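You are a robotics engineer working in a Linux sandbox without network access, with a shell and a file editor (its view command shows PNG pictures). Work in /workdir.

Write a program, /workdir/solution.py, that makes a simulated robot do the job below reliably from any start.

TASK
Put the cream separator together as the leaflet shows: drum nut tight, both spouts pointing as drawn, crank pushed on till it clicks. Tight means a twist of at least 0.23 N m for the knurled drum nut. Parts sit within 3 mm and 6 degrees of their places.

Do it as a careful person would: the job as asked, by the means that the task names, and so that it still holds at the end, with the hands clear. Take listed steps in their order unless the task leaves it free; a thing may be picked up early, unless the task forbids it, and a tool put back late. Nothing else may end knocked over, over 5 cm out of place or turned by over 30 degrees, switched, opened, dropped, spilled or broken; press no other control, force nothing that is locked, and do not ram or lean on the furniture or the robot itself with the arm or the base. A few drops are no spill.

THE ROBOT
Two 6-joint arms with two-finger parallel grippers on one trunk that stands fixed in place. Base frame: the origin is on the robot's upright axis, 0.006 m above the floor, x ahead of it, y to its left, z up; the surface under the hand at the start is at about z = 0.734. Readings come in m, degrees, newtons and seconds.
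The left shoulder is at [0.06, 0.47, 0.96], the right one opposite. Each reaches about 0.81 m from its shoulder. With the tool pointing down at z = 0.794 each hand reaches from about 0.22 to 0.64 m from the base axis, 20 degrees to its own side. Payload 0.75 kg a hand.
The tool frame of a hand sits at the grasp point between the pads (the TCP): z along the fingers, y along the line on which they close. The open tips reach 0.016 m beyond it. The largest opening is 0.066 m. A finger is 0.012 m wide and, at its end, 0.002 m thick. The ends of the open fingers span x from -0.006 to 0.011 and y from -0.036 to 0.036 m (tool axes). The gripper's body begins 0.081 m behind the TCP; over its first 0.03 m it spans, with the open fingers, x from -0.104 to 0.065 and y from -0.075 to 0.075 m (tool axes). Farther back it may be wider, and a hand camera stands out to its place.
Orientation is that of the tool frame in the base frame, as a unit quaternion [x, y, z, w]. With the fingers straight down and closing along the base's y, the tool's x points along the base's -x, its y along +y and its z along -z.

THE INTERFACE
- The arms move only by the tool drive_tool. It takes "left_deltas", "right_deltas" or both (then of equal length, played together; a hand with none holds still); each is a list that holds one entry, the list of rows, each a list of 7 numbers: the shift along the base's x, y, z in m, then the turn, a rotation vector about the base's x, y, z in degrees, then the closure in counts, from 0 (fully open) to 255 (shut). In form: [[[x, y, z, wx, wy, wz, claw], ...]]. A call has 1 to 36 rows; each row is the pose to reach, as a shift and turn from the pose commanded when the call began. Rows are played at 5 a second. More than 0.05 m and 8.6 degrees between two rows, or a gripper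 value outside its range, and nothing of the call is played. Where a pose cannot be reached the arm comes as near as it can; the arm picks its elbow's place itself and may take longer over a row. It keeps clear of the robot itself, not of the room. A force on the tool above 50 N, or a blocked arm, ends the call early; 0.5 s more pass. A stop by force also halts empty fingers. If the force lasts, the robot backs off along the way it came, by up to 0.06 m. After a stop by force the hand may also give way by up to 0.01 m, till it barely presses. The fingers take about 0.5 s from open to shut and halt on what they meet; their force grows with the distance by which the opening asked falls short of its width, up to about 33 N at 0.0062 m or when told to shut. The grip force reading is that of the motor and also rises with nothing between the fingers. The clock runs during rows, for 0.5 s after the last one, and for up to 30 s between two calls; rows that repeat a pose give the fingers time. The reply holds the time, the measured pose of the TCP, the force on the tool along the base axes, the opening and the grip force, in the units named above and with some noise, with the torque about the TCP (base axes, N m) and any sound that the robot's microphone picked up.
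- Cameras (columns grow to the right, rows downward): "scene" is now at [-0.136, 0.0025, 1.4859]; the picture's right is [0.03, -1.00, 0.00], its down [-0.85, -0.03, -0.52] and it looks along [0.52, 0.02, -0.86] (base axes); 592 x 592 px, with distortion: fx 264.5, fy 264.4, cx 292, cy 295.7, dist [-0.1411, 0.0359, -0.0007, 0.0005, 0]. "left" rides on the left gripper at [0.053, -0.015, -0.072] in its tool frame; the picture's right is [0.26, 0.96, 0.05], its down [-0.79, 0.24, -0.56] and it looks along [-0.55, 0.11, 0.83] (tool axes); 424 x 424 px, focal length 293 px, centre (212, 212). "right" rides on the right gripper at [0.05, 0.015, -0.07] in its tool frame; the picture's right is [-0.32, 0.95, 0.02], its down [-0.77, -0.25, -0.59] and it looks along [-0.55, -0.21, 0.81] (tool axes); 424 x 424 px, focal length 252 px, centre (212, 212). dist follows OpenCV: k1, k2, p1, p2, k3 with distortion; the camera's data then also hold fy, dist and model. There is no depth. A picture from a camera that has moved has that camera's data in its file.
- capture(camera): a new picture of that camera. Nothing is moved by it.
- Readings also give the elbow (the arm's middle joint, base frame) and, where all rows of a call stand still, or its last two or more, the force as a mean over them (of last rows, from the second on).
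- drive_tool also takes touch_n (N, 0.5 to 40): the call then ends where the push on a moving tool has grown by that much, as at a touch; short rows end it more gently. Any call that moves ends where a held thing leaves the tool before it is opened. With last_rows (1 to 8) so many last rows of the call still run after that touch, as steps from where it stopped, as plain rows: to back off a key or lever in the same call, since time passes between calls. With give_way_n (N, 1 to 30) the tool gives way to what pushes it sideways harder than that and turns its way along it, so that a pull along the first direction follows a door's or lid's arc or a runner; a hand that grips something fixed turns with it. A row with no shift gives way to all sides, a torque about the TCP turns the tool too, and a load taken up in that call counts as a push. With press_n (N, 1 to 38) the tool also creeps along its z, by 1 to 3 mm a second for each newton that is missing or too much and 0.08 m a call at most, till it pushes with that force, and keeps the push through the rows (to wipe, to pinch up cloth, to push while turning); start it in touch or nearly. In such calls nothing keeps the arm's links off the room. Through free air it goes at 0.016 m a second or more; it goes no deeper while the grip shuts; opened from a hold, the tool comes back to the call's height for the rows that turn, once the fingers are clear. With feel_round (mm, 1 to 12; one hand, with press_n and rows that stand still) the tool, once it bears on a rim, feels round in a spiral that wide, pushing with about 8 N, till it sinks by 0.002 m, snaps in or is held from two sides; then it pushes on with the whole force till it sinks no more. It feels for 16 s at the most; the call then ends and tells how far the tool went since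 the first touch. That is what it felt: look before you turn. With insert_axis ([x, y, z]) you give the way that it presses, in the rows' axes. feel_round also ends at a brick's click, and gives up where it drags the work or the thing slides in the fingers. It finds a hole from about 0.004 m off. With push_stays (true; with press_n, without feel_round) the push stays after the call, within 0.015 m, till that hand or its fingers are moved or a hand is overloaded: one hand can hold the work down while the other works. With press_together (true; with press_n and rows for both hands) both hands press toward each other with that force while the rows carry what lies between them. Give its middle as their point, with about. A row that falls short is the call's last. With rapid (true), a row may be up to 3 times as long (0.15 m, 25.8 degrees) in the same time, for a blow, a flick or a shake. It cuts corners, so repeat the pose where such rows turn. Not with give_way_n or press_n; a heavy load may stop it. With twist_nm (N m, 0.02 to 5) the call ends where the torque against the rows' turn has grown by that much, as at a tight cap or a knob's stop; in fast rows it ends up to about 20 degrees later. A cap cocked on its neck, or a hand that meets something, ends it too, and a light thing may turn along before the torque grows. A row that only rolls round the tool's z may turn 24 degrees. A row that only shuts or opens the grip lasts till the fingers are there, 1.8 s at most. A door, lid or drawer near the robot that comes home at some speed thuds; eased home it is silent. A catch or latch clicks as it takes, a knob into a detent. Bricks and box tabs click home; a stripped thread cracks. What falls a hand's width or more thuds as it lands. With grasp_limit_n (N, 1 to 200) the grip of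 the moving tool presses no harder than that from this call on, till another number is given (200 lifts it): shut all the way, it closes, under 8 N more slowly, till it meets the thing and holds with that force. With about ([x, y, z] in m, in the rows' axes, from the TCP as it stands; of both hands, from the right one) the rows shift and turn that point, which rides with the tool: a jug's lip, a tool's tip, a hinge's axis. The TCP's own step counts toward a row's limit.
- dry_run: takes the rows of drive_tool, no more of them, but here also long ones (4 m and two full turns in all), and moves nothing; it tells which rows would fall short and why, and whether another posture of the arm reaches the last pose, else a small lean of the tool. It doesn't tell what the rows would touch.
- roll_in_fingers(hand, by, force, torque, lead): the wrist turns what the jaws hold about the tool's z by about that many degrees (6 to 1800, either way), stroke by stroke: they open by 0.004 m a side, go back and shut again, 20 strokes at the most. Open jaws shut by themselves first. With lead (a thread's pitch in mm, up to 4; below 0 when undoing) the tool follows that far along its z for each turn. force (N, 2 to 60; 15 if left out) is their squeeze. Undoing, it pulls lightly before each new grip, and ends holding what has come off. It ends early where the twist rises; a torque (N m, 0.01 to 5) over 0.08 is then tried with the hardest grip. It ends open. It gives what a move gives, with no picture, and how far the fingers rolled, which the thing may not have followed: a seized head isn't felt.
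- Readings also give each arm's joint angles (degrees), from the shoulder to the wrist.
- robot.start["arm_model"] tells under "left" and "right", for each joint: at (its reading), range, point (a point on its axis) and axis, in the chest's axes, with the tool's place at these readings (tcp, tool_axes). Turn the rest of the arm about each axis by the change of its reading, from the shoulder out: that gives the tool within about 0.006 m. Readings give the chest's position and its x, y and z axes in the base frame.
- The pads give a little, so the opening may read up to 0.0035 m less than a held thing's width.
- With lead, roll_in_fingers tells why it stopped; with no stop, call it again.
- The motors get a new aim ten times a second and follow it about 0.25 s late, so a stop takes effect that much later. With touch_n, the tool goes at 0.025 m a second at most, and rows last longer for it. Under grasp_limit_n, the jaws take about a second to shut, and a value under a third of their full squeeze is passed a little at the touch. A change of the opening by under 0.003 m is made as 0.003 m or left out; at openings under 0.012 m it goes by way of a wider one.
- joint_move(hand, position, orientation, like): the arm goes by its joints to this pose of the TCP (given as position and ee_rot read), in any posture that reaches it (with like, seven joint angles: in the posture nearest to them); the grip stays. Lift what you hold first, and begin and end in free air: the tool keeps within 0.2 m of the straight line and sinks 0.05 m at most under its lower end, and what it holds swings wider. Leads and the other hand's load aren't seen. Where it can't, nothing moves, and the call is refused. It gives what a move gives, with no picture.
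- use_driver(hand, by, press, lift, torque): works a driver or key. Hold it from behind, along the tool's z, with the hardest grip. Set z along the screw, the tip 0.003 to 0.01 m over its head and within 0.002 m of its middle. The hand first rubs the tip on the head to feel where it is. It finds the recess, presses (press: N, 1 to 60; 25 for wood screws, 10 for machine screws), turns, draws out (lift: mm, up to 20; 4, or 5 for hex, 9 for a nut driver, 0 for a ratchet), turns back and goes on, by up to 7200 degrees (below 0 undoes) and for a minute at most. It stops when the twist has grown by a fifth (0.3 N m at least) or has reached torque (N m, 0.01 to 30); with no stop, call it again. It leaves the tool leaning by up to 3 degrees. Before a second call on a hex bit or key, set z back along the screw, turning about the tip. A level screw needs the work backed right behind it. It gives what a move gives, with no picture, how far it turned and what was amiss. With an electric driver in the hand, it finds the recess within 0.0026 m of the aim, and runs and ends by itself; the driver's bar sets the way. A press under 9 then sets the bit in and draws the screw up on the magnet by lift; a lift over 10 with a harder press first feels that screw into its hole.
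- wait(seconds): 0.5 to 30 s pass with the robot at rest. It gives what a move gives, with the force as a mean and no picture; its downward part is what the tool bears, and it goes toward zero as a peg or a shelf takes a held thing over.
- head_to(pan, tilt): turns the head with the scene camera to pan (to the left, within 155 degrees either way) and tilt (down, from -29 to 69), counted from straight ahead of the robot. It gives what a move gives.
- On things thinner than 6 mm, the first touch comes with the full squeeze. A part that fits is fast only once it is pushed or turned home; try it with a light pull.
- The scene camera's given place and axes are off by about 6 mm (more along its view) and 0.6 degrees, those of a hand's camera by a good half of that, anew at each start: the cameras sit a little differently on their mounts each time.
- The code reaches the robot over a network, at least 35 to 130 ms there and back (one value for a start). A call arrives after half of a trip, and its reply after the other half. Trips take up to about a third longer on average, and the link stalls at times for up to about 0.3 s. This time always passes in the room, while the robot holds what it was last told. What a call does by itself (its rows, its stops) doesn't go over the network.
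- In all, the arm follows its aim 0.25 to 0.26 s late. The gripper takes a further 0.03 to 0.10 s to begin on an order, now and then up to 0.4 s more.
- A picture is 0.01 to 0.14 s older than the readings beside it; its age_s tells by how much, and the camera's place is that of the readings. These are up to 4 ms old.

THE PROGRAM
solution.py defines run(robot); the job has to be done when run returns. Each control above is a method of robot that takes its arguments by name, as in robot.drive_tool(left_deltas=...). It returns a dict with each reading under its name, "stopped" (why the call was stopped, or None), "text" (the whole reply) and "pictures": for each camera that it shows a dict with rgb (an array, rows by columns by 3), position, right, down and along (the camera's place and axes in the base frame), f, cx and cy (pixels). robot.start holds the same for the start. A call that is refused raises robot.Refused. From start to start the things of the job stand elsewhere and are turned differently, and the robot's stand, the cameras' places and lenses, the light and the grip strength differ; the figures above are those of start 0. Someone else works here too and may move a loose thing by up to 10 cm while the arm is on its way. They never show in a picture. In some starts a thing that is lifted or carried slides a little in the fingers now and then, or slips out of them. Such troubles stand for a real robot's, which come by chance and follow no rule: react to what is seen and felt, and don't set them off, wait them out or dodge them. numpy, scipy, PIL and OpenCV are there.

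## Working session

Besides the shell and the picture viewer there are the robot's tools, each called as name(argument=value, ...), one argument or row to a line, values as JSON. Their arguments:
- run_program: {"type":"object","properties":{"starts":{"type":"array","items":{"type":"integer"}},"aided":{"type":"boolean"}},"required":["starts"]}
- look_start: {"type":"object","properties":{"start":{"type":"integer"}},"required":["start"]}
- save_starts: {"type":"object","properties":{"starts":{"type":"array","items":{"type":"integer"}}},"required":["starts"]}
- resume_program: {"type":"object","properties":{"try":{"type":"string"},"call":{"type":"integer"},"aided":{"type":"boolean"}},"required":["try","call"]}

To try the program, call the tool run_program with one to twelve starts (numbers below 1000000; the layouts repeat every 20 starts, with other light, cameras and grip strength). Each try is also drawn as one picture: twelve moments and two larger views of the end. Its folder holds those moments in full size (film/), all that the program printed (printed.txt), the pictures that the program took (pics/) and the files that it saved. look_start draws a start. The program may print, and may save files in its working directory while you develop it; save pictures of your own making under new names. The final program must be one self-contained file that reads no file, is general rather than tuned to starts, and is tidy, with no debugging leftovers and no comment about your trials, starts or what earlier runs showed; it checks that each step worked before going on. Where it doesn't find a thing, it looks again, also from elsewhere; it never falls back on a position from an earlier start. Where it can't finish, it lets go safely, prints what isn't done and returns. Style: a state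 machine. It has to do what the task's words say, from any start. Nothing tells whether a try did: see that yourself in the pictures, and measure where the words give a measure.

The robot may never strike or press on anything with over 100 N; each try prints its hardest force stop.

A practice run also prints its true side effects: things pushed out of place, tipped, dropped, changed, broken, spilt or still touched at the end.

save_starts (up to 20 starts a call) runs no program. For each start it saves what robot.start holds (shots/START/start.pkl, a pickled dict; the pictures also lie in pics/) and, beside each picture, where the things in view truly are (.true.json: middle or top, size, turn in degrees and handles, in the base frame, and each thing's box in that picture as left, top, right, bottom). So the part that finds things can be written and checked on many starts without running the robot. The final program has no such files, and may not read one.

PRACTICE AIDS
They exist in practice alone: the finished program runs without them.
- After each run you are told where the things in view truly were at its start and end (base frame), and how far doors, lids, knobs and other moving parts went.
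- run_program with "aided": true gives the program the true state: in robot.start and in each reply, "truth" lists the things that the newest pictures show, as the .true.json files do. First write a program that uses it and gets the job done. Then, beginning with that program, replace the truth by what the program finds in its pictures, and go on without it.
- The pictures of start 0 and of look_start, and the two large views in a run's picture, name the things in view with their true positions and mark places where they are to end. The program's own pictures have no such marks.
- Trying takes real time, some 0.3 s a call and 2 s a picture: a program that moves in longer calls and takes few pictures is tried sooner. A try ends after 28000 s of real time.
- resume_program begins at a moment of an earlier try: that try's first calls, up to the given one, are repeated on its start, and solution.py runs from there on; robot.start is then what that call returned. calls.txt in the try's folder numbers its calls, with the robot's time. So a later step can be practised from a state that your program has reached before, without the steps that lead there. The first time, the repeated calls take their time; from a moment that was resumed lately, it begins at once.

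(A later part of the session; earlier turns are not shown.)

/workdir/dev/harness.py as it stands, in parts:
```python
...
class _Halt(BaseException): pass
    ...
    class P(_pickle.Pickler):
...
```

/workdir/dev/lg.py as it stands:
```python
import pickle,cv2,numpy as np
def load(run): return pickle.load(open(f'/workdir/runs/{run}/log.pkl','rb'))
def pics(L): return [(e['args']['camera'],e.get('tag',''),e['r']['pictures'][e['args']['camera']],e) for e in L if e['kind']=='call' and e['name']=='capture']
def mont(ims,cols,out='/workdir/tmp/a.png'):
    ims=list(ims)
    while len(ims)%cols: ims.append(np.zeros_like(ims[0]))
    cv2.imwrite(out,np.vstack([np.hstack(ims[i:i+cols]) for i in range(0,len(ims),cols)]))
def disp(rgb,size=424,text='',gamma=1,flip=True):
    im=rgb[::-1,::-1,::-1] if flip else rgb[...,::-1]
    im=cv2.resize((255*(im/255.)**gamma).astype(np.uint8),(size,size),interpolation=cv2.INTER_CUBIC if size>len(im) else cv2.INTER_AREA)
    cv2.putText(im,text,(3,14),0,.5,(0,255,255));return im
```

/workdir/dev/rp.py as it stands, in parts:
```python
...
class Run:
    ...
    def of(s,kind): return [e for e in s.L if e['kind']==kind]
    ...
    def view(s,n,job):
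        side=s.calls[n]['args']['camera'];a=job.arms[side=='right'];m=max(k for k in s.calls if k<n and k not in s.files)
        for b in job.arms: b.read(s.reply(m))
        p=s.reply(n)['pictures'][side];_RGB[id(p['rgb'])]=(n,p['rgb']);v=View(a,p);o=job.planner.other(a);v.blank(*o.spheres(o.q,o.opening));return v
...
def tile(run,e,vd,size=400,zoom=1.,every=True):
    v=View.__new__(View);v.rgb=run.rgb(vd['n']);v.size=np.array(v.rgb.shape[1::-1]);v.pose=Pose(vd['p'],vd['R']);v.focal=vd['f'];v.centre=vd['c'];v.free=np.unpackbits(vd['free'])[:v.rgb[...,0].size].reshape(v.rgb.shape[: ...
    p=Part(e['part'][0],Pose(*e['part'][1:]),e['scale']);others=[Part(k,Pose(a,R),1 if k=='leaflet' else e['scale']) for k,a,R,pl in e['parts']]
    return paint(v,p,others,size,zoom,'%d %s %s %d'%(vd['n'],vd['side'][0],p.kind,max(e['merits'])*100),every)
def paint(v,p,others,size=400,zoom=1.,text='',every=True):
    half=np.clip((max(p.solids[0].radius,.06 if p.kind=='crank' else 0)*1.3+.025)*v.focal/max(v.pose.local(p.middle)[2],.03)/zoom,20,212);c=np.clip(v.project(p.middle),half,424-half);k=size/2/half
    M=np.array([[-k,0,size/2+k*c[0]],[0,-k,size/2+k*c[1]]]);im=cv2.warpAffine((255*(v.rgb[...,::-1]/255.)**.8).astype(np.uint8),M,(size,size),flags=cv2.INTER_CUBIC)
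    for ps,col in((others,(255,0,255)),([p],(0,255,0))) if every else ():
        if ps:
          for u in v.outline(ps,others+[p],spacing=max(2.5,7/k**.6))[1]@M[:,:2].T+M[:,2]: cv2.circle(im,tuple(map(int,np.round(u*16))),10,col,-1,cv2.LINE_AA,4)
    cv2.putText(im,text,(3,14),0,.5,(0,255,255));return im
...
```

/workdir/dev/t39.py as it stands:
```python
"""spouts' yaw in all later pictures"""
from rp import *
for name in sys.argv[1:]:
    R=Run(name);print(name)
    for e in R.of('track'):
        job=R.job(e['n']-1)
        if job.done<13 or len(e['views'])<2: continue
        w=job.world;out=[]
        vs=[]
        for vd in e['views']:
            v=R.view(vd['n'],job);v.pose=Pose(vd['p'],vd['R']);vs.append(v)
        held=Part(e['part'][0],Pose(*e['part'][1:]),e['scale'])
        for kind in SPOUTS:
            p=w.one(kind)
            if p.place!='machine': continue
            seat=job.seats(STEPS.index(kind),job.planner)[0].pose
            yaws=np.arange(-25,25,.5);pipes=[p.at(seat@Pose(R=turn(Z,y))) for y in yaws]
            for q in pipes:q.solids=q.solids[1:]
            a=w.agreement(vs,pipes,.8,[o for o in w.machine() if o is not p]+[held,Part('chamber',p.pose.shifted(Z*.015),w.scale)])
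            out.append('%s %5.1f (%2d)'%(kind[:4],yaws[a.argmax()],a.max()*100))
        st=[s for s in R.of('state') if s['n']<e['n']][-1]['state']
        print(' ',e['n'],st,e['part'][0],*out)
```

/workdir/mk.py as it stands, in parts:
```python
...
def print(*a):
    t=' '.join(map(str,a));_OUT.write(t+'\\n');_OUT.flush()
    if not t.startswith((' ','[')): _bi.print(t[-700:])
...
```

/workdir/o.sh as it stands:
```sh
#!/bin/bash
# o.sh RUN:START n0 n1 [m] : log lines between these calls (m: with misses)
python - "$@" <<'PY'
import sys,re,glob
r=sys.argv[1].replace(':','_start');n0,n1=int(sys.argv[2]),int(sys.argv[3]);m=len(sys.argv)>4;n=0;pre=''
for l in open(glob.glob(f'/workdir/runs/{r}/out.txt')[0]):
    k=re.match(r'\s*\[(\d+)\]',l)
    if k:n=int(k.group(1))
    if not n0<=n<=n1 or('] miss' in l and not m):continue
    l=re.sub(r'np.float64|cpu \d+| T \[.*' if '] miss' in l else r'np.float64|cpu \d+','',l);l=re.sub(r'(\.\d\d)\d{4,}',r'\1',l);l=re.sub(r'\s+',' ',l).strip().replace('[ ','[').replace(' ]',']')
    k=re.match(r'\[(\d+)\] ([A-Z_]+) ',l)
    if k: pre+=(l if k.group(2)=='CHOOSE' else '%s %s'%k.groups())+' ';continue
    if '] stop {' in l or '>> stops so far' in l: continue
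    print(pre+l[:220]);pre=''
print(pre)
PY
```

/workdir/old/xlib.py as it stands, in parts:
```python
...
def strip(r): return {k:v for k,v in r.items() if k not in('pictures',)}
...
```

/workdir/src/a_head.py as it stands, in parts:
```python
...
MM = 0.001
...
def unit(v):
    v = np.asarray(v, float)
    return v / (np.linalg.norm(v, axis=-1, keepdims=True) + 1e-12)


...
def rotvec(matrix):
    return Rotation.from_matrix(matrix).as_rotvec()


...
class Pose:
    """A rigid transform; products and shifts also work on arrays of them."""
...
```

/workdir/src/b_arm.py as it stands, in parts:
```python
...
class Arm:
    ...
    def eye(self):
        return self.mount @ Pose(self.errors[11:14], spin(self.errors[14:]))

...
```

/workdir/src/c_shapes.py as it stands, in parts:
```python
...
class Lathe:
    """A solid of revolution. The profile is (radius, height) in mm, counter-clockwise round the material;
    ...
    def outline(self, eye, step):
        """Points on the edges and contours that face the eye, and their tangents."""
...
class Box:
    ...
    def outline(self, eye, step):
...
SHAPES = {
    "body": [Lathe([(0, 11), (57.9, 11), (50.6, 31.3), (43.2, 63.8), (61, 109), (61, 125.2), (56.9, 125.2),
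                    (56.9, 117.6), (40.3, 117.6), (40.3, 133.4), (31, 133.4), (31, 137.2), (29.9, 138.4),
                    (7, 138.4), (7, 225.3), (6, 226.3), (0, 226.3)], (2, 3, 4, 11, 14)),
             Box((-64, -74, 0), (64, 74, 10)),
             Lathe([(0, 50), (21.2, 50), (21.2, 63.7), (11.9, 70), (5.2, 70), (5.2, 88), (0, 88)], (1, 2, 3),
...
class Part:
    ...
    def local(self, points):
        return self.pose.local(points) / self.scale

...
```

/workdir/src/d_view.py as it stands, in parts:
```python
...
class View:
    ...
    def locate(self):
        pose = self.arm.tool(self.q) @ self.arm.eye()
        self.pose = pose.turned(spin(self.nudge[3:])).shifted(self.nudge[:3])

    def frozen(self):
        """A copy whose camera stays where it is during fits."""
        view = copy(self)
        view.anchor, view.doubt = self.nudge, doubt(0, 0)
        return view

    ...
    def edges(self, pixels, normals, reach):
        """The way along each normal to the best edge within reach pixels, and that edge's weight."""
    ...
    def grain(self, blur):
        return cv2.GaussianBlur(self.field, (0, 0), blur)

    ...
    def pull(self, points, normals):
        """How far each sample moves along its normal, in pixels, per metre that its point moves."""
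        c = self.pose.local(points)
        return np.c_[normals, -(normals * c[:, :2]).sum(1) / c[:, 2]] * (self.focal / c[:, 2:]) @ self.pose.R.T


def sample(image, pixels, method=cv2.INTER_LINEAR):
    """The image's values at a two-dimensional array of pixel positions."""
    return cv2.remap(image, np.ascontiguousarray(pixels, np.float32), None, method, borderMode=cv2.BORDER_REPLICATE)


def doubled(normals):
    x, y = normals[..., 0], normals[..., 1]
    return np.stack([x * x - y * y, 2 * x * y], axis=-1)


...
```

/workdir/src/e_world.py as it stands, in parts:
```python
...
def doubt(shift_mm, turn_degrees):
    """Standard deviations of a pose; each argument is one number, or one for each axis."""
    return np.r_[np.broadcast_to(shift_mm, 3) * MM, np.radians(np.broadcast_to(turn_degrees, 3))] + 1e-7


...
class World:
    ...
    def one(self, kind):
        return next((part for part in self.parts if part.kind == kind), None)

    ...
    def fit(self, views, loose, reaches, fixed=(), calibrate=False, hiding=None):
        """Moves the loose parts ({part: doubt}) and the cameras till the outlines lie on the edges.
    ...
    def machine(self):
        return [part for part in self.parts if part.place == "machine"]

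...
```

```bash
cd /workdir && grep -h "track tank .*on body \[" runs/029*/out.txt runs/037*/out.txt | sed 's/merit \([0-9]*\) .* moved/m \1/; s/  */ /g' | cut -c13-120 | paste - - | head -40; python dev/t39.py 037:200 037:201 037:202 037:206 037:208 037:209 037:217 037:218 029:211 029:213 029:216 029:219 029:207 029:210 029:215 029:212 029:204 | grep -v "align\|lower\|milk spout\|plug\|chamber" | awk '/:/{printf "\n%s",$0;next}{ $1="";$2="";gsub(/spout|milk|crea /,""); printf " |%s",$0}' | sed 's/  */ /g'
```

```text
[812, 811] m 54 [ 2.1 1. -1.2] [ 3.6 -0.7 -0.1] on body [ 4.8 -2. 301.1]	[825, 826] m 76 [-3. -1.8 0.4] [-0.2 0.1 -0. ] on body [ -2.6 -2.6 270.7]
[825, 826, 828] m 75 [-3.3 -1.6 1.1] [-0.7 -0. -0. ] on body [ -2.9 -2.4 271.4]	[825, 826, 828, 830] m 76 [-2.2 -1.2 0. ] [-0.4 -0.1 -0. ] on body [ -2. -1.8 270.3]
[844, 843] m 64 [-1.4 0.2 0.5] [-0.1 0.2 -0. ] on body [ -0.7 -2.7 301.9]	[855, 856] m 78 [-2.2 5.3 3.2] [ 4.8 -0.6 -0. ] on body [ -3.6 4.9 273.7]
[855, 856, 858] m 78 [-1.9 5.8 3. ] [ 4.9 -0.6 -0. ] on body [ -3.3 5.4 273.5]	[855, 856, 858, 860] m 79 [-1.8 5.7 3. ] [ 4.9 -0.5 0. ] on body [ -3.3 5.3 273.5]
[872, 871] m 75 [3.2 3.5 3. ] [ 2.1 -0.3 -1.5] on body [ 4. 2.5 300.8]	[882, 883] m 77 [-1.1 1.3 -0.4] [0. 0.1 0. ] on body [ -1.5 1.1 269.9]
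[759, 758] m 74 [ 1.5 3.8 -1.4] [0.2 0.2 1.2] on body [ -1.8 -3.5 281.9]	[771, 772] m 82 [ 0.5 0.7 -0.2] [ 0. -0.1 0. ] on body [ 0.6 0.6 270.1]
[808, 807] m 76 [ 0.6 5.6 -1.4] [ 0.5 -0.2 1.8] on body [ 0.1 -2. 291.2]	[819, 820] m 79 [ 0.2 -0.5 -1.3] [-0.1 -0.1 -0. ] on body [ 0.1 -0.5 269.1]
[792] m 70 [ 0.1 -0.4 0.8] [-0.4 -1.5 -1. ] on body [-163.9 -143.8 38.6]	[819, 818] m 71 [0.2 0.5 0.8] [ 0.4 -0.3 0.7] on body [ 0.9 -3.2 298.3]
[831, 832] m 80 [-0. -0.4 -0.3] [ 0.1 0. -0. ] on body [ -0.1 -0.4 270. ]	[791, 790] m 71 [ 2.3 -1.4 0.5] [ 0.8 -0.8 -1. ] on body [ 1.8 -3.2 299.3]
[806, 807] m 78 [-1.3 -2.2 1. ] [-0.1 0.2 -0. ] on body [ -1.3 -2.2 271.3]	[806, 807, 809] m 78 [-0.5 -1.8 0.3] [-0.6 -0.2 -0. ] on body [ -0.5 -1.8 270.6]
[811] m 66 [ 0.2 -3.7 1.5] [ 0.2 -1.6 -1.6] on body [ 87.8 -194.5 38.7]	[842, 841] m 73 [ 5.5 -1.9 2.5] [ 1.5 -2.2 -0.9] on body [ 4.2 -5.3 301. ]
[852, 853] m 78 [-0.3 1.1 -0.7] [0. 0.1 0. ] on body [ -0.3 1. 269.7]	[846] m 72 [2.9 7.3 0.1] [ 1.6 1.7 -3.9] on body [-195. -110.7 49.7]
[872, 871] m 74 [ 4.7 -5.5 0.3] [ 1.3 -1.3 -2.8] on body [ 2.8 -8.5 300.2]	[883, 884] m 80 [-0.4 -0.7 -0.1] [ 0.1 -0. -0. ] on body [ -0.4 -0.8 270.2]
[866, 865] m 79 [4.1 3.3 6.7] [-0.3 -4.2 0.8] on body [ 0.6 0.8 307.4]	[881, 882] m 82 [ 0.6 -0. -1.2] [-0.2 -0. -0. ] on body [ 0.7 0. 269. ]
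[834, 833] m 78 [1.9 3.4 2.3] [-0.7 -2.2 0.5] on body [ 0.6 -5.4 284.7]	[846, 845] m 74 [ 1.2 -1.8 0.3] [-0.1 -1.4 -1. ] on body [ 1.2 -0.8 295.1]
[859, 860] m 80 [ 0.9 1.3 -0.7] [-0.1 0.1 -0. ] on body [ 1. 1.3 269.6]	[869, 868] m 77 [1.2 3.4 2. ] [-0.6 -2.2 0.1] on body [ -0.9 1.4 297.4]
[881, 880] m 80 [ 1.8 -3.1 -0.8] [-0.5 -0.5 -1.7] on body [ -1.3 4.7 297.3]	[895, 896] m 82 [-0. -0.4 -0.9] [-0.1 0.1 -0. ] on body [ 0. -0.4 269.4]
[830, 829] m 75 [1.2 2.4 0.5] [-0.1 -1.7 -0.4] on body [ -2. -3.5 289.6]	[842, 843] m 81 [-1.1 1.8 -0.2] [ 0.3 0.5 -0. ] on body [ -1.3 1.6 270.1]
[770, 769] m 83 [0.9 2.4 2.9] [-0.5 -1.9 0.2] on body [ 0.4 -1. 293.9]	[787, 788] m 81 [-0.3 0.4 0.5] [-0.6 -0.4 -0. ] on body [ -0.3 0.4 270.8]
[815, 814] m 76 [2.1 3.5 1.2] [-0.9 -1.4 0.9] on body [ -3.8 -2.4 291.6]	[828, 829] m 80 [-2.3 0.5 -1.3] [ 0.3 0.1 -0. ] on body [ -2.4 -0. 269. ]
[828, 829, 831] m 78 [-3.2 -1. -0.1] [-0.2 0.1 -0. ] on body [ -2.9 -1.8 270.2]	[828, 829, 831, 833] m 79 [-2.9 -0.6 0.4] [ 0.1 -0. -0. ] on body [ -2.8 -1.3 270.7]
[848, 847] m 75 [ 2.8 -2.2 0.2] [-0.9 0.1 -1.8] on body [ 2. -1.1 298. ]	[860, 861] m 83 [ 1.8 -1. 4.4] [ 2.6 -2.1 -0. ] on body [ 2. -0.6 274.8]
[860, 861, 863] m 81 [ 0.7 -1. 4.6] [ 2.5 -2.2 -0. ] on body [ 1. -0.8 275. ]	[860, 861, 863, 865] m 77 [ 1. -0.4 4.1] [ 2.3 -2.6 -0. ] on body [ 1.1 -0.1 274.5]
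[884, 883] m 76 [0.8 4.1 1.2] [ 0.1 -1.1 2.6] on body [ -0.1 2.1 300.9]	[899, 900] m 79 [ 1.6 1.2 -1.1] [0.2 0.2 0. ] on body [ 1.3 1.6 269.2]
[899, 900, 902] m 81 [ 1.7 0.9 -1. ] [0.3 0.2 0. ] on body [ 1.5 1.3 269.3]	[860, 859] m 75 [3.4 5.4 3.3] [-1.2 -3. 1.8] on body [ 1.4 6.2 301.7]
[876, 877] m 82 [ 2.8 -1.7 2.6] [-1.8 -2.7 0. ] on body [ 2.7 -1.8 272.9]	[876, 877, 879] m 80 [ 3.1 -3.7 2.1] [-2.5 -2.9 0. ] on body [ 3. -3.8 272.4]
[876, 877, 879, 881] m 80 [ 2.7 -3.6 2.4] [-2.4 -3. -0. ] on body [ 2.5 -3.6 272.6]	[894, 893] m 75 [ 3.7 -3.7 4.6] [ 0.6 -2.9 -0. ] on body [ 0.8 -2.5 301. ]
[907, 908] m 76 [ 0. 0.3 -1. ] [-0.1 0.1 -0. ] on body [ 0. 0.2 269.3]	[719] m 76 [ 1.5 -3.6 1. ] [ 0.2 -1.7 -1.5] on body [ 26.6 -273.7 40.5]
[745, 744] m 70 [-0.1 2.3 1.1] [ 0.5 -1.2 0.5] on body [ -3.2 1.5 299. ]	[756, 757] m 75 [-1.1 0.8 1. ] [0.3 0.4 0. ] on body [ -1. 1. 271.4]
[816, 815] m 63 [ 1.8 4.3 -1.5] [ 2.3 -0.5 -0.3] on body [ -0.8 3. 292.7]	[827, 828] m 82 [ 0.8 -0.8 3.4] [-1.9 -2.3 0. ] on body [ 0.8 -0.7 273.5]
[827, 828, 830] m 81 [ 1.2 -1. 3.4] [-1.9 -2.4 0. ] on body [ 1.3 -0.9 273.6]	[827, 828, 830, 832] m 80 [ 1.5 -1.4 3.2] [-1.9 -2.5 0. ] on body [ 1.6 -1.2 273.4]
[846, 845] m 75 [ 2.9 -4. 3. ] [ 1.2 -2.6 -2. ] on body [ 0.9 -2.5 301.5]	[859, 860] m 81 [-0.7 -1.8 0.1] [ 0.5 0. -0. ] on body [ -0.5 -1.7 270.4]
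[859, 860, 862] m 81 [-0.2 -1. -1.1] [0.3 0.3 0. ] on body [ -0.1 -1. 269.3]	[807, 806] m 77 [3. 2.3 1.5] [ 1.1 -2.8 -1.7] on body [ 1.2 -6.2 294.2]
[820, 821] m 81 [-1.7 1. 0.5] [0. 0.1 0. ] on body [ -1.8 1.1 270.8]	[830, 829] m 71 [2.6 2.6 2.2] [ 1.7 -0.9 -1. ] on body [ 2. 0.2 298.5]
[841, 842] m 75 [ 1.9 0.4 -1.9] [ 0. -0.2 0. ] on body [ 1.8 0.7 268.4]	[841, 842, 844] m 76 [ 1.5 0.8 -1.6] [ 0. -0.1 0. ] on body [ 1.4 1. 268.7]
[841, 842, 844, 846] m 74 [ 1.5 0.5 -0.7] [0.4 0.4 0. ] on body [ 1.4 0.7 269.6]	[752, 751] m 76 [3. 1.4 3.9] [-1.1 -2.4 1.2] on body [ -1.4 -5. 293.8]
[768, 767] m 80 [-0.6 3.1 0.5] [ 0.5 -0.2 -0. ] on body [ 0.1 2. 294.6]	[779, 780] m 80 [0.9 0.7 1.1] [ 0.1 0. -0. ] on body [ 1. 0.8 271.5]

037:200 | cream 4.5 (31) | float 3.5 (67) 0.0 (54) | float 4.0 (67) 0.0 (69) | float 3.5 (67) 0.0 (68) | float -16.5 ( 0) 0.5 (54) | tank 4.5 (50) 0.0 (63) | crank -25.0 ( 0) 0.5 (55)
037:201 | cream 0.0 (21) | float 0.5 (32) 0.5 (58) | tank 0.5 (58) -0.5 (53) | crank -25.0 ( 0) 0.0 (62)
037:202 | cream -0.5 (66) | float -20.0 ( 3) -0.5 (57) | tank -0.5 (63) -0.5 (54) | tank -0.5 (66) 1.0 (49) | tank -0.5 (66) 1.0 (52) | tank -25.0 ( 0) 0.0 (39) | tank 16.0 (12) 1.0 (43) | tank -1.0 (61) 1.0 (48) | tank 8.5 (14) 0.0 (46) | tank 8.5 (14) 0.0 (49) | crank -25.0 ( 0) 2.0 (56)
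037:206 | cream 1.5 (23) | float 0.5 (65) 0.0 (57) | tank 1.0 (28) 0.0 (55) | crank -25.0 ( 0) -1.0 (53)
037:208 | cream -1.0 (16) | float -21.5 ( 3) 0.5 (67) | tank -0.5 (61) 0.0 (62) | tank -0.5 (61) 0.0 (66) | tank -0.5 (61) 0.0 (63) | tank 0.0 (18) 0.5 (52) | tank 0.0 (52) 0.0 (60) | crank -25.0 ( 0) 0.5 (59)
037:209 | cream 0.0 (68) | float 22.5 ( 8) 1.5 (46) | tank 0.0 (65) -3.5 (57) | crank -25.0 ( 0) -2.0 (54)
037:217 | cream -0.5 (74) | float -0.5 (67) 0.0 (58) | tank -0.5 (64) -0.5 (51) | tank -1.0 (67) -0.5 (56) | tank -1.0 (67) 0.0 (58) | crank -25.0 ( 0) 0.5 (57)
037:218 | cream 18.0 (21) | float -1.0 (56) 0.5 (55) | tank -1.0 (66) -0.5 (45) | crank -25.0 ( 0) 0.0 (49)
029:211 | cream 17.0 ( 4) | float 24.5 ( 9) -1.0 (44) | tank 18.5 ( 7) -1.0 (41) | crank -25.0 ( 0) -1.5 (56)
029:213 | cream 0.0 (23) | float 23.0 ( 1) 1.5 (52) | tank 0.5 (20) 0.5 (53) | crank -25.0 ( 0) -1.0 (43)
029:216 | cream -2.0 (51) | float 14.0 ( 9) 0.5 (48) | tank -1.5 (59) -0.5 (60) | crank 18.5 (14) 0.5 (58)
029:219 | cream 0.0 (75) | float -0.5 (65) -0.5 (61) | tank -0.5 (62) -3.0 (59) | crank -25.0 ( 0) -3.0 (51)
029:207 | cream 0.5 (20) | float 21.5 ( 5) 2.0 (55) | float 0.5 (49) 1.5 (58) | float 1.0 (59) 1.5 (63) | tank 1.0 (61) 1.0 (54) | crank 19.5 ( 2) 1.0 (44)
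029:210 | cream 0.0 (62) | float -0.5 (61) -1.0 (58) | tank 0.0 (70) -2.0 (57) | crank -25.0 ( 0) -1.0 (52)
029:215 | cream 1.0 (70) | float 3.0 ( 9) 0.0 (58) | tank 1.0 (68) -1.5 (61) | crank 18.5 ( 4) 0.0 (56)
029:212 | cream 0.0 (30) | float 14.5 ( 6) -0.5 (51) | tank -0.5 (59) 0.0 (56) | tank -0.5 (60) 0.0 (63) | crank 9.5 ( 2) 1.0 (56)
029:204 | cream -0.5 (72) | float -0.5 (51) -2.0 (67) | tank -0.5 (66) -1.0 (61) | tank -1.0 (63) -1.5 (65) | tank -0.5 (63) -1.0 (65) | tank -0.5 (60) -2.0 (64) | tank -0.5 (65) -2.5 (67) | tank -0.5 (64) -2.0 (69) | tank -0.5 (63) -2.0 (63) | crank 6.5 ( 4) -3.5 (49)
```

```bash
cd /workdir && ./o.sh 037:205 690 800 | cut -c1-200; grep -n "passed its limit" runs/037_start209/out.txt | cut -c1-80
```

```text
690 CARRY 691 ALIGN track milk spout [694, 693] merit 71 62 70 70 66 67 moved [1.5 -0.3 2.6] [0.7 -0.2 2.7] on body [1.2 2. 255.9]
694 LOWER track milk spout [700, 701] merit 73 69 73 73 73 moved [-0.4 -0.3 0.6] [0.1 0.2 -0.3] on body [-1.3 -2.3 144.4]
708 RELEASE 711 VERIFY track milk spout [712, 713] merit 77 77 77 77 77 66 moved [-0.4 0.6 0.5] [0.6 0.6 -0.] on body [-0.3 0.7 120.4]
[713] CHOOSE 14 cream spout plan 0.48 right lean 25 q [42. -29. 55. -31. 54. 75.] [59. -37. 70. 10. 32. -29.]
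713 APPROACH track cream spout [715] merit 82 82 81 moved [-0.1 0.6 -0.1] [-0. 0. -0.2] on body
715 GRASP 728 LIFT 729 CARRY carry: stopped in row 6 (right hand): the held thing left the tool; the commanded pose is now the measured one
731 RECOVER [735] CHOOSE 14 cream spout 735 SEARCH find cream spout 87 [0.561, -0.146]
[742] CHOOSE 14 cream spout plan 0.33 right lean 15 q [40. -27. 48. -7. 53. 10.] [67. -39. 72. 12. 47. -61.]
742 APPROACH track cream spout [745] merit 82 82 82 moved [-0.6 -0.6 -0.9] [-0. 0. 0.5] on body
745 GRASP 751 LIFT 752 CARRY carry: stopped in row 8 (right hand): the held thing left the tool; the commanded pose is now the measured one
753 RECOVER [757] CHOOSE 14 cream spout 757 SEARCH find tank 79 [0.644, -0.347]
find cream spout 56 1 [0.467, -0.086]
find chamber 67 0 0 [0.509, 0.404]
find float 71 28 28 [0.417, -0.019]
find plug 42 23 23 [0.286, -0.144]
find crank 72 11 5 [0.495, -0.295]
find stand 71 41 37 [0.286, -0.145]
find plug 60 40 28 [0.286, -0.145]
[788] CHOOSE 14 cream spout plan 0.49 right lean 15 q [47. -39. 72. 6. 43. -36.] [62. -27. 49. 12. 71. -110.]
788 APPROACH wall 2010 calls 788

489:   [620] stop {'text': '', 'stopped': 'stopped in row 23 (left hand): the fo
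490:tighten: stopped in row 23 (left hand): the force on the tool passed its lim
```

```bash
cd /workdir && cat > dev/t40.py <<'E'
import glob,re,sys
for f in sorted(glob.glob('/workdir/runs/0%s_start*/out.txt'%sys.argv[1])):
    for l in open(f):
        m=re.match(r'\[(\d+)\] ([A-Z_]+) \d+ (.*?)  ',l)
        if m: st=m.groups()
        if l.startswith('   plan'): plan=l.strip()[:30]
        if 'left the tool' in l and not l.startswith(' '): print(f.split('/')[3],st,plan,l[:36])
E
python dev/t40.py '[23][0-9]'; ./o.sh 037:205 713 757 m | cut -c1-150
```

```text
027_start3 ('545', 'CARRY', 'nut') plan 0.80 left lean 35 q [-52. carry: stopped in row 7 (left hand):
027_start9 ('485', 'CARRY', 'nut') plan 0.53 left lean 25 q [-67. carry: stopped in row 6 (left hand):
028_start107 ('476', 'LIFT', 'nut') plan 4.14 right lean 55 q [ 52 lift: stopped in row 6 (right hand):
028_start111 ('807', 'LIFT', 'tank') plan 0.16 right lean 17 q [ 23 lift: stopped in row 7 (right hand):
028_start117 ('516', 'TIGHTEN', 'nut') plan 0.63 right lean 35 q [ 59 tighten: stopped in row 17 (right ha
028_start117 ('715', 'TIGHTEN', 'nut') plan 0.63 right lean 35 q [ 59 tighten: stopped in row 22 (right ha
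029_start210 ('71', 'CARRY', 'ring') plan 3.02 right lean 49 q [  3 carry: stopped in row 6 (right hand)
029_start213 ('406', 'CARRY', 'top disc') plan 16.70 left lean 42 q [-27 carry: stopped in row 11 (left hand)
029_start213 ('521', 'TIGHTEN', 'nut') plan 0.40 left lean 15 q [-58. tighten: stopped in row 16 (left han
029_start214 ('455', 'LIFT', 'top disc') plan 0.42 left lean 35 q [-14. lift: stopped in row 6 (left hand): 
029_start219 ('677', 'LIFT', 'milk spout') plan 4.98 left lean 55 q [ -9. lift: stopped in row 7 (left hand): 
037_start203 ('676', 'CARRY', 'milk spout') plan 4.23 right lean 61 q [ 46 carry: stopped in row 7 (right hand)
037_start205 ('77', 'LIFT', 'ring') plan 2.33 right lean 42 q [ 54 lift: stopped in row 9 (right hand):
037_start205 ('445', 'LIFT', 'top disc') plan 0.24 left lean 15 q [  13 lift: stopped in row 6 (left hand): 
037_start205 ('729', 'CARRY', 'cream spout') plan 0.48 right lean 25 q [ 42 carry: stopped in row 6 (right hand)
037_start205 ('752', 'CARRY', 'cream spout') plan 0.33 right lean 15 q [ 40 carry: stopped in row 8 (right hand)
037_start206 ('607', 'LIFT', 'cream spout') plan 2.02 left lean 42 q [ -49 lift: stopped in row 9 (left hand): 
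037_start208 ('639', 'CARRY', 'milk spout') plan 0.97 right lean 49 q [ 45 carry: stopped in row 3 (right hand)
[713] CHOOSE 14 cream spout plan 0.48 right lean 25 q [42. -29. 55. -31. 54. 75.] [59. -37. 70. 10. 32. -29.]
713 APPROACH track cream spout [715] merit 82 82 81 moved [-0.1 0.6 -0.1] [-0. 0. -0.2] on body
715 GRASP [717] miss [0.5 1.6 -1.9] 0.3deg open 18.5 F [-16.3 -1.5 2.4]
[718] miss [0.7 0.3 2.1] 0.2deg open 18.5 F [-15.6 -1.9 2.9]
[719] miss [-0.9 -2. -0.2] 0.8deg open 18.5 F [-17.9 -3.7 2.1]
[720] miss [1.1 0. 0.1] 0.7deg open 18.5 F [-13.4 -2.2 3.4]
[721] miss [2.5 0.5 2.2] 0.7deg open 18.5 F [-16.5 -0.8 3.]
[722] miss [0.2 -0.6 2.5] 1.1deg open 18.5 F [-15.2 -2.9 0.6]
[723] miss [3.8 0.4 4.9] 0.4deg open 18.5 F [-6.2 -0.8 2.9]
[724] miss [1.5 -0.4 2.3] 0.4deg open 18.5 F [4.2 1.3 4.7]
[725] miss [-2.3 2.3 -3.5] 0.8deg open 18.5 F [4.6 1.1 3.5]
[726] miss [1.7 0.2 3.8] 0.3deg open 18.5 F [-18.2 -2.6 3.1]
[727] miss [0.6 -0.4 0.4] 0.5deg open 18.5 F [-14.1 -1.3 3.1]
728 LIFT 729 CARRY carry: stopped in row 6 (right hand): the held thing left the tool; the commanded pose is now the measured one
731 RECOVER [735] CHOOSE 14 cream spout 735 SEARCH find cream spout 87 [0.561, -0.146]
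[742] CHOOSE 14 cream spout plan 0.33 right lean 15 q [40. -27. 48. -7. 53. 10.] [67. -39. 72. 12. 47. -61.]
742 APPROACH track cream spout [745] merit 82 82 82 moved [-0.6 -0.6 -0.9] [-0. 0. 0.5] on body
745 GRASP [747] miss [-0.6 0.3 -0.] 0.3deg open 18.2 F [-17.9 -0.1 1.7]
[748] miss [0.1 -0.3 0.6] 0.3deg open 18.2 F [-17.3 -0.5 3.2]
[749] miss [0.3 -1.1 -0.4] 0.4deg open 18.2 F [-19.8 -0.4 3.4]
[750] miss [-0.2 -0.2 0.4] 0.4deg open 18.2 F [-14.4 0.5 3.5]
751 LIFT 752 CARRY carry: stopped in row 8 (right hand): the held thing left the tool; the commanded pose is now the measured one
753 RECOVER [757] CHOOSE 14 cream spout 757 SEARCH find tank 79 [0.644, -0.347]
find cream spout 56 1 [0.467, -0.086]
find chamber 67 0 0 [0.509, 0.404]
find float 71 28 28 [0.417, -0.019]
find plug 42 23 23 [0.286, -0.144]
find crank 72 11 5 [0.495, -0.295]
find stand 71 41 37 [0.286, -0.145]
find plug 60 40 28 [0.286, -0.145]
```

```bash
cd /workdir && cat > dev/t41.py <<'E'
from rp import *
R=Run(sys.argv[1]);side=sys.argv[2]
for n in map(int,sys.argv[3:]):
    c=R.calls[n];r=c['r'];rows=np.array(c['args'].get(side+'_deltas',[[[0]*7]])[0])
    print(n,c['name'],'t %.1f'%r['time_s'],np.array(r[side+'_position'])*1e3,'open %.1f'%(r[side+'_opening']*1e3),'gf',r[side+'_grasp_force'],'F',r[side+'_force'],r.get('heard'),'rows',len(rows),np.round(np.linalg.norm(np.diff(np.vstack([[0]*7,rows])[:,:3],axis=0),axis=1)*1e3)[:12].astype(int),(r['stopped'] or '')[:18])
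E
python dev/t41.py 037:205 right 727 728 729 730 731 732 750 751 752 753 754; python dev/t41.py 037:205 right 76 77 78 79;  python dev/t41.py 037:205 left 444 445 446 447; python dev/t41.py 037:208 right 637 638 639 640 641;python dev/t41.py 037:203 right 674 675 676 677 678
```

```text
727 drive_tool t 1312.5 [ 552.9 -145.5  799.4] open 18.5 gf 0.1 F [-11.2, -8.7, 3.1] None rows 2 [5 0] 
728 drive_tool t 1313.8 [ 552.7 -145.4  799.2] open 3.8 gf 32.5 F [-12.5, -10.8, 3.5] None rows 3 [0 0 0] 
729 drive_tool t 1316.2 [ 547.8 -145.   832.8] open 3.8 gf 32.6 F [11.9, 8.5, -7.4] None rows 9 [20  6  6  6  6  7  6  6  0] 
730 drive_tool t 1322.0 [ 547.8 -145.   832.8] open 3.8 gf 32.3 F [12.8, 9.6, -6.6] None rows 1 [0] 
731 drive_tool t 1324.9 [ 539.7 -153.1  910. ] open 0.0 gf 25.7 F [8.6, 7.6, 1.7] None rows 36 [10 11 16 21 24 25 26 25 23 20 16 10] stopped in row 6 (
732 drive_tool t 1326.0 [ 539.8 -153.1  909.9] open 0.0 gf 25.5 F [-2.0, -0.6, 0.4] None rows 3 [0 0 0] 
750 drive_tool t 1367.0 [533.4 -91.7 795.9] open 18.2 gf 0.1 F [-11.6, -8.5, 3.5] None rows 2 [8 0] 
751 drive_tool t 1368.3 [533.3 -91.  795.9] open 2.8 gf 33.0 F [-6.3, -3.9, 3.7] None rows 3 [0 0 0] 
752 drive_tool t 1370.7 [532.  -93.2 828.4] open 2.8 gf 33.3 F [1.3, 0.7, -8.8] None rows 9 [24  6  6  6  6  6  6  6  0] 
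753 drive_tool t 1373.9 [ 513.5 -107.4  961. ] open 0.0 gf 23.7 F [-11.4, -8.7, -6.1] None rows 36 [ 8 12 18 23 26 28 28 27 23 19 12  4] stopped in row 8 (
754 drive_tool t 1375.1 [ 513.5 -107.5  961. ] open 0.0 gf 24.1 F [-11.4, -7.4, -4.8] None rows 3 [0 0 0] 
76 drive_tool t 174.7 [ 477.2 -127.8  774.9] open 16.1 gf 0.0 F [-7.9, -8.6, 4.7] None rows 2 [3 0] 
77 drive_tool t 176.0 [ 477.3 -127.8  775.2] open 5.6 gf 33.3 F [-4.8, -6.6, 3.9] None rows 3 [0 0 0] 
78 drive_tool t 178.7 [ 475.5 -129.5  817.3] open 0.0 gf 25.9 F [0.9, 1.2, 0.2] None rows 9 [23  6  6  6  6  6  6  6  0] stopped in row 9 (
79 drive_tool t 179.8 [ 475.5 -129.5  817.3] open 0.0 gf 25.7 F [0.1, 0.9, 0.4] None rows 3 [0 0 0] 
444 drive_tool t 726.6 [294.6 572.5 774.4] open 40.9 gf 0.1 F [3.0, -0.6, 5.5] None rows 2 [7 0] 
445 drive_tool t 728.0 [294.6 572.6 774.2] open 25.5 gf 32.6 F [3.5, 0.3, 8.7] None rows 3 [0 0 0] 
446 drive_tool t 730.0 [293.6 572.6 803.4] open 0.0 gf 19.3 F [-3.5, -1.2, -0.3] None rows 9 [16  6  6  6  6  6  6  6  0] stopped in row 6 (
447 drive_tool t 731.1 [293.6 572.6 803.4] open 0.0 gf 19.3 F [-3.5, -1.7, -1.0] None rows 3 [0 0 0] 
637 drive_tool t 1196.2 [ 507.6 -213.   809.5] open 19.2 gf 0.1 F [18.0, 18.2, -6.7] None rows 2 [4 0] 
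638 drive_tool t 1197.6 [ 507.1 -212.5  809.4] open 3.8 gf 33.3 F [8.8, 8.3, -0.8] None rows 3 [0 0 0] 
639 drive_tool t 1200.0 [ 504.2 -214.7  855.1] open 3.2 gf 33.9 F [-0.8, -0.6, -7.2] None rows 9 [9 6 7 6 6 6 6 6 0] 
640 drive_tool t 1202.0 [ 502.8 -214.9  884.4] open 0.0 gf 25.5 F [5.1, 5.3, 1.0] None rows 36 [ 8 17 23 25 23 17  6  4  3  4  6  8] stopped in row 3 (
641 drive_tool t 1203.2 [ 502.7 -214.9  884.3] open 0.0 gf 25.0 F [4.6, 6.3, 0.4] None rows 3 [0 0 0] 
674 drive_tool t 1305.1 [ 595.8 -181.9  818.9] open 18.6 gf 0.0 F [-13.6, -13.4, 5.3] None rows 2 [9 0] 
675 drive_tool t 1306.5 [ 596.9 -181.8  819.2] open 4.2 gf 32.2 F [-8.6, -8.6, 4.3] None rows 3 [0 0 0] 
676 drive_tool t 1309.0 [ 594.1 -183.6  855.6] open 4.2 gf 31.8 F [15.3, 16.0, -8.2] None rows 9 [20  6  6  6  6  6  6  6  0] 
677 drive_tool t 1311.8 [ 623.5 -206.9  945.8] open 0.0 gf 22.0 F [9.6, 8.5, 0.7] None rows 36 [ 4 10 15 19 23 25 26 27 27 25 23 19] stopped in row 7 (
678 drive_tool t 1313.1 [ 623.5 -206.9  945.8] open 0.0 gf 22.3 F [9.4, 8.3, 1.7] None rows 3 [0 0 0] 
```

```bash
cd /workdir && sed -n 1,75p src/c_shapes.py; cat > dev/t42.py <<'E'
from rp import *
def crop(R,n,k,box,size=640,ov=True):
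    e=[e for e in R.of('track') if e['n']<=n][-1];im=tile(R,e,e['views'][k],1696,1,ov);x,y,w=box
    return cv2.resize(im[y:y+w,x:x+w],(size,size),interpolation=cv2.INTER_CUBIC)
R=Run('037:203')
mont([crop(R,860,1,(300,400,450),420),crop(R,860,1,(500,900,600),420),crop(R,860,0,(850,750,600),420),crop(R,877,1,(800,950,600),420),crop(R,877,0,(300,420,450),420),crop(R,877,0,(1100,620,450),420)],3)
E
python dev/t42.py
```

```text
# ---------------------------------------------------------------- shapes

class Lathe:
    """A solid of revolution. The profile is (radius, height) in mm, counter-clockwise round the material;
    the corners listed in smooth show no edge of their own."""

    def __init__(self, profile, smooth=(), origin=(0, 0, 0), axis=Z):
        self.frame = Pose(np.array(origin) * MM, between(Z, axis))
        self.corner = np.array(profile) * MM
        self.side = np.roll(self.corner, -1, axis=0) - self.corner
        self.normal = unit(self.side[:, ::-1] * [1, -1])
        self.smooth = np.isin(np.arange(len(profile)), smooth)
        middle = (self.corner[:, 1].min() + self.corner[:, 1].max()) / 2
        self.centre = self.frame(Z * middle)
        self.radius = np.linalg.norm(self.corner - [0, middle], axis=1).max()

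    def outline(self, eye, step):
        """Points on the edges and contours that face the eye, and their tangents."""
        e = self.frame.local(eye)
        (r, z), n = self.corner.T, self.normal
        away, bearing = np.hypot(e[0], e[1]) + 1e-9, np.arctan2(e[1], e[0])
        level = n[:, 0] * r + n[:, 1] * (z - e[2])
        i, share = spread(np.where(r > MM, np.clip(2 * np.pi * r / step, 12, 160), 0))
        phase = 2 * np.pi * share
        before, after = (n[k, 0] * away * np.cos(phase) > level[k] for k in (i - 1, i))
        seen = np.where(self.smooth[i], before != after, before | after)
        i, phase = i[seen], phase[seen]
        grazing = level / (n[:, 0] * away + 1e-12)
        j, share = spread(np.where((abs(grazing) < 1) & (r + np.roll(r, -1) > 0),
                                   np.linalg.norm(self.side, axis=1) / step + 0.5, 0))
        flank = self.corner[j] + share[:, None] * self.side[j]
        rz = np.vstack([self.corner[i], flank, flank])
        phase = bearing + np.concatenate([phase, np.arccos(grazing[j]), -np.arccos(grazing[j])])
        cos, sin = np.cos(phase), np.sin(phase)
        slope = np.vstack([np.zeros((len(i), 2)), unit(self.side[j]), unit(self.side[j])])
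        round_ = np.arange(len(phase)) < len(i)
        tangent = np.c_[slope[:, 0] * cos - round_ * sin, slope[:, 0] * sin + round_ * cos, slope[:, 1]]
        return self.frame(np.c_[rz[:, 0] * cos, rz[:, 0] * sin, rz[:, 1]]), tangent @ self.frame.R.T

    @lru_cache(None)
    def surface(self, step):
        side, share = spread(np.linalg.norm(self.side, axis=1) / step + 0.8)
        r, z = (self.corner[side] + share[:, None] * self.side[side]).T
        ring, share = spread(2 * np.pi * r / step + 0.5)
        return self.frame(np.c_[r[ring] * np.cos(2 * np.pi * share), r[ring] * np.sin(2 * np.pi * share), z[ring]])

    def hides(self, points, eye):
        p, e = self.frame.local(points), self.frame.local(eye)
        u, far = unit(e - p), np.linalg.norm(e - p, axis=1)[:, None]
        rise = np.where(abs(self.side[:, 1]) < 1e-5, 1e-5, self.side[:, 1])
        above = p[:, 2:] - self.corner[:, 1]
        r0, r1 = self.corner[:, 0] + self.side[:, 0] / rise * above, self.side[:, 0] / rise * u[:, 2:]
        a = (u[:, :2] ** 2).sum(1)[:, None] - r1 ** 2 + 1e-15
        b = (u[:, :2] * p[:, :2]).sum(1)[:, None] - r0 * r1
        square = b * b - a * ((p[:, :2] ** 2).sum(1)[:, None] - r0 ** 2)
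        t = (np.sqrt(np.maximum(square, 0)) * np.array([1, -1])[:, None, None] - b) / a
        share = (above + t * u[:, 2:]) / rise
        return ((square > 0) & (t > 1.2 * MM) & (t < far) & (share >= 0) & (share <= 1)).any((0, 2))

    def distance(self, points):
        p = self.frame.local(points)
        d = np.c_[np.hypot(p[:, 0], p[:, 1]), p[:, 2]][:, None] - self.corner
        share = np.clip((d * self.side).sum(2) / (self.side ** 2).sum(1), 0, 1)
        gap = np.linalg.norm(d - share[..., None] * self.side, axis=2).min(1)
        level = d[..., 1] / (self.side[:, 1] + 1e-12)
        inside = ((level >= 0) & (level < 1) & (level * self.side[:, 0] > d[..., 0])).sum(1) % 2
        return np.where(inside, -gap, gap)


class Box:
    """A block between two corners, in mm."""

    def __init__(self, low, high):
```

View /workdir/tmp/a.png

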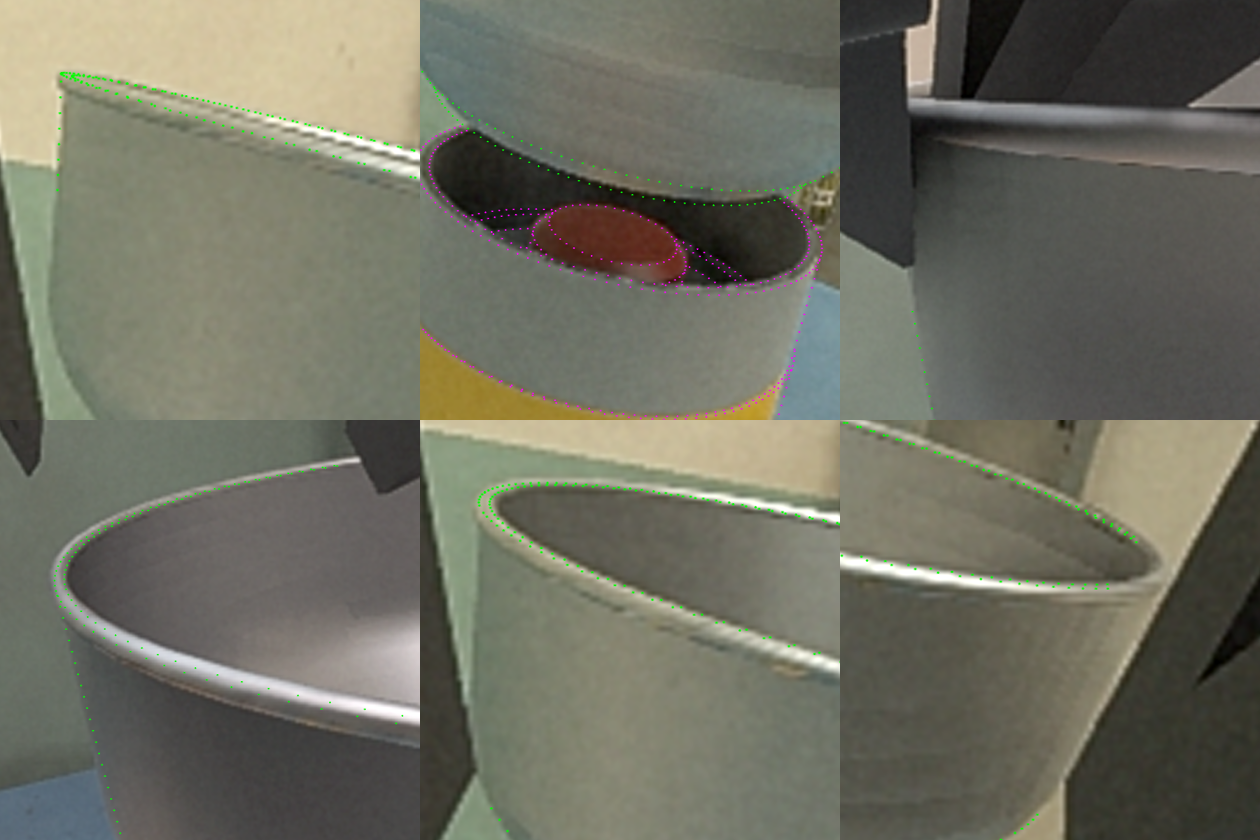

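```bash
cd /workdir && cat > dev/t43.py <<'E'
"""fit of the tank's profile"""
from rp import *
def prof(v):
    rb,zb,b,rw,rk,zk,r0,z0=v
    bead=[(rb+b*np.cos(a),zb+b*np.sin(a)) for a in np.radians([-80,-40,0,45,90,135,180])]
    return Lathe([(7.2,0),(56,0),(56,7),(r0,z0),(rk,zk),(rw,zb-b),*bead[1:],(91,45),(58.1,9.1),(12,9.1),(12,34.7),(7.3,34.7)],(0,2,3,4,5,6,7,8,9,10,11,12))
def sets(names,state):
    S=[]
    for name in names:
        R=Run(name);T=[e for e in R.of('track') if e['part'][0]=='tank' and len(e['views'])>1]
        for e,nx in zip(T,T[1:]+[None]):
            if nx and nx['views'][0]['n']==e['views'][0]['n']: continue
            if [s for s in R.of('state') if s['n']<e['n']][-1]['state']!=state: continue
            job=R.job(e['n']-1);vs=[]
            for vd in e['views']:
                v=R.view(vd['n'],job);P=Pose(vd['p'],vd['R']);v.nudge=np.r_[P.p-v.pose.p,rotvec(P.R@v.pose.R.T)];v.locate();vs.append(v)
            t=job.world.one('tank');S.append((name,e['n'],job,t,Pose(*e['part'][1:]),vs))
    return S
if __name__=='__main__':
    S=sets(['037:200','037:201','037:202','037:203','037:206','037:208','037:209','037:217','037:218','029:204','029:212','029:213'],'verify')
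    G={id(v):v.grain(.6) for s in S for v in s[5]}
    def score(solid,refit):
        tot=0;cnt=0
        for i,(name,n,job,t,pose,vs) in enumerate(S):
            t.solids=[solid];w=job.world
            if refit: t.pose=pose;w.fit([v.frozen() for v in vs],{t:doubt(5,8)},(3,2,2),hiding=[])
            for v in vs:
                _,px,nm,_=v.outline([t],w.machine(),3)
                if len(px): tot+=(sample(G[id(v)],px[None])[0]*doubled(nm)).sum();cnt+=len(px)
        return tot/cnt
    print('old',score(SHAPES['tank'][0],True))
    v=np.array([99.6,91.4,2.1,99.6,93.9,44.2,61.7,7]);best=score(prof(v),True);print(best)
    for step in (.6,.6,.3,.3,.15):
        for k in range(7):
            for s in (step,-step):
                u=v.copy();u[k]+=s*(.5 if k==2 else 1);sc=score(prof(u),True)
                if sc>best: best,v=sc,u;break
        print(round(best,4),np.round(v,2).tolist(),flush=True)
E
time python dev/t43.py
```

```text
old 0.7962946964652167
0.7216640029133642
0.7655 [99.0, 91.4, 1.8, 100.2, 94.5, 44.2, 62.3, 7.0]
0.7655 [99.0, 91.4, 1.8, 100.2, 94.5, 44.2, 62.3, 7.0]
0.7656 [99.0, 91.4, 1.65, 100.2, 94.5, 44.5, 62.3, 7.0]
0.7667 [99.0, 91.7, 1.65, 100.2, 94.5, 44.2, 62.0, 7.0]
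0.7675 [99.15, 91.7, 1.65, 100.35, 94.5, 44.2, 61.85, 7.0]
real	0m23.499s
user	0m23.281s
sys	0m0.204s
```

```bash
cd /workdir && cat > dev/t44.py <<'E'
from t43 import *
S=sets(['037:200','037:201','037:202','037:203','037:206','037:208','037:209','037:217','037:218','029:204','029:212','029:213'],'verify')
def resid(v,show=False):
    solid=prof(v);D=[];ims=[]
    for name,n,job,t,pose,vs in S:
        t.solids=[solid];w=job.world;t.pose=pose;vs=[copy(x) for x in vs];w.fit(vs,{t:doubt(5,8)},(3,2,2),w.machine(),hiding=w.machine())
        for x in vs:
            pts,px,nm,_=x.outline([t],w.machine(),3)
            if not len(px): continue
            off,wt=x.edges(px,nm,2);pull=x.pull(pts,nm);L=t.local(pts)/MM;r=np.hypot(L[:,0],L[:,1]);rad=unit(L*[1,1,0])@t.pose.R.T
            g=np.c_[(pull*rad).sum(1),pull@t.pose.axis]*MM*t.scale
            D.append(np.c_[r,L[:,2],g,off,wt,(rad*(x.pose.p-pts)).sum(1)>0])
            if show and len(ims)<6 and len(px)>120 and np.linalg.norm(x.pose.p-t.middle)<.23: ims.append(paint(x,t,w.machine(),1272,1)[::1,::1])
    return np.vstack(D),ims
v=np.array([99.6,91.4,2.1,99.6,93.9,44.2,61.7,7])
for it in range(5):
    D,_=resid(v);r,z,gr,gz,off,wt,near=D.T;J=np.zeros((len(D),7));bead=z>v[1]-v[2]+.05
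    J[bead,0]=gr[bead];J[bead,1]=gz[bead];J[bead,2]=((gr*(r-v[0])+gz*(z-v[1]))/v[2])[bead]
    wall=~bead&(z>=v[5])&(r>93);s=(z-v[5])/(v[1]-v[2]-v[5]);J[wall,3]=(gr*s)[wall];J[wall,4]=(gr*(1-s))[wall];J[wall,5]=(gz*(1-s))[wall]
    cone=(z<v[5])&(r>60);s=(z-7)/(v[5]-7);J[cone,4]=(gr*s)[cone];J[cone,5]=(gz*s)[cone];J[cone,6]=(gr*(1-s))[cone]
    W=wt/(1+(off/1.)**2)**2;v[:7]+=np.linalg.solve((J.T*W)@J+np.eye(7)*20,(J.T*W)@off)*1.5
    print(np.round(v,2).tolist(),[round(float(np.mean(abs(off[m])[wt[m]>0]<.6)),2) for m in (bead,wall,cone)])
D,ims=resid(v,True);mont([cv2.resize(i,(640,640),interpolation=cv2.INTER_AREA) for i in ims[:4]],2)
E
python dev/t44.py
```

```text
[99.56, 91.5, 1.99, 99.87, 93.98, 44.04, 61.88, 7.0] [0.76, 0.49, 0.62]
[99.53, 91.58, 1.91, 100.17, 94.08, 43.97, 62.05, 7.0] [0.78, 0.47, 0.67]
[99.52, 91.66, 1.82, 100.36, 94.18, 43.92, 62.16, 7.0] [0.79, 0.49, 0.71]
[99.5, 91.7, 1.78, 100.49, 94.27, 43.92, 62.24, 7.0] [0.81, 0.52, 0.73]
[99.47, 91.72, 1.75, 100.61, 94.36, 43.95, 62.3, 7.0] [0.81, 0.51, 0.76]
```

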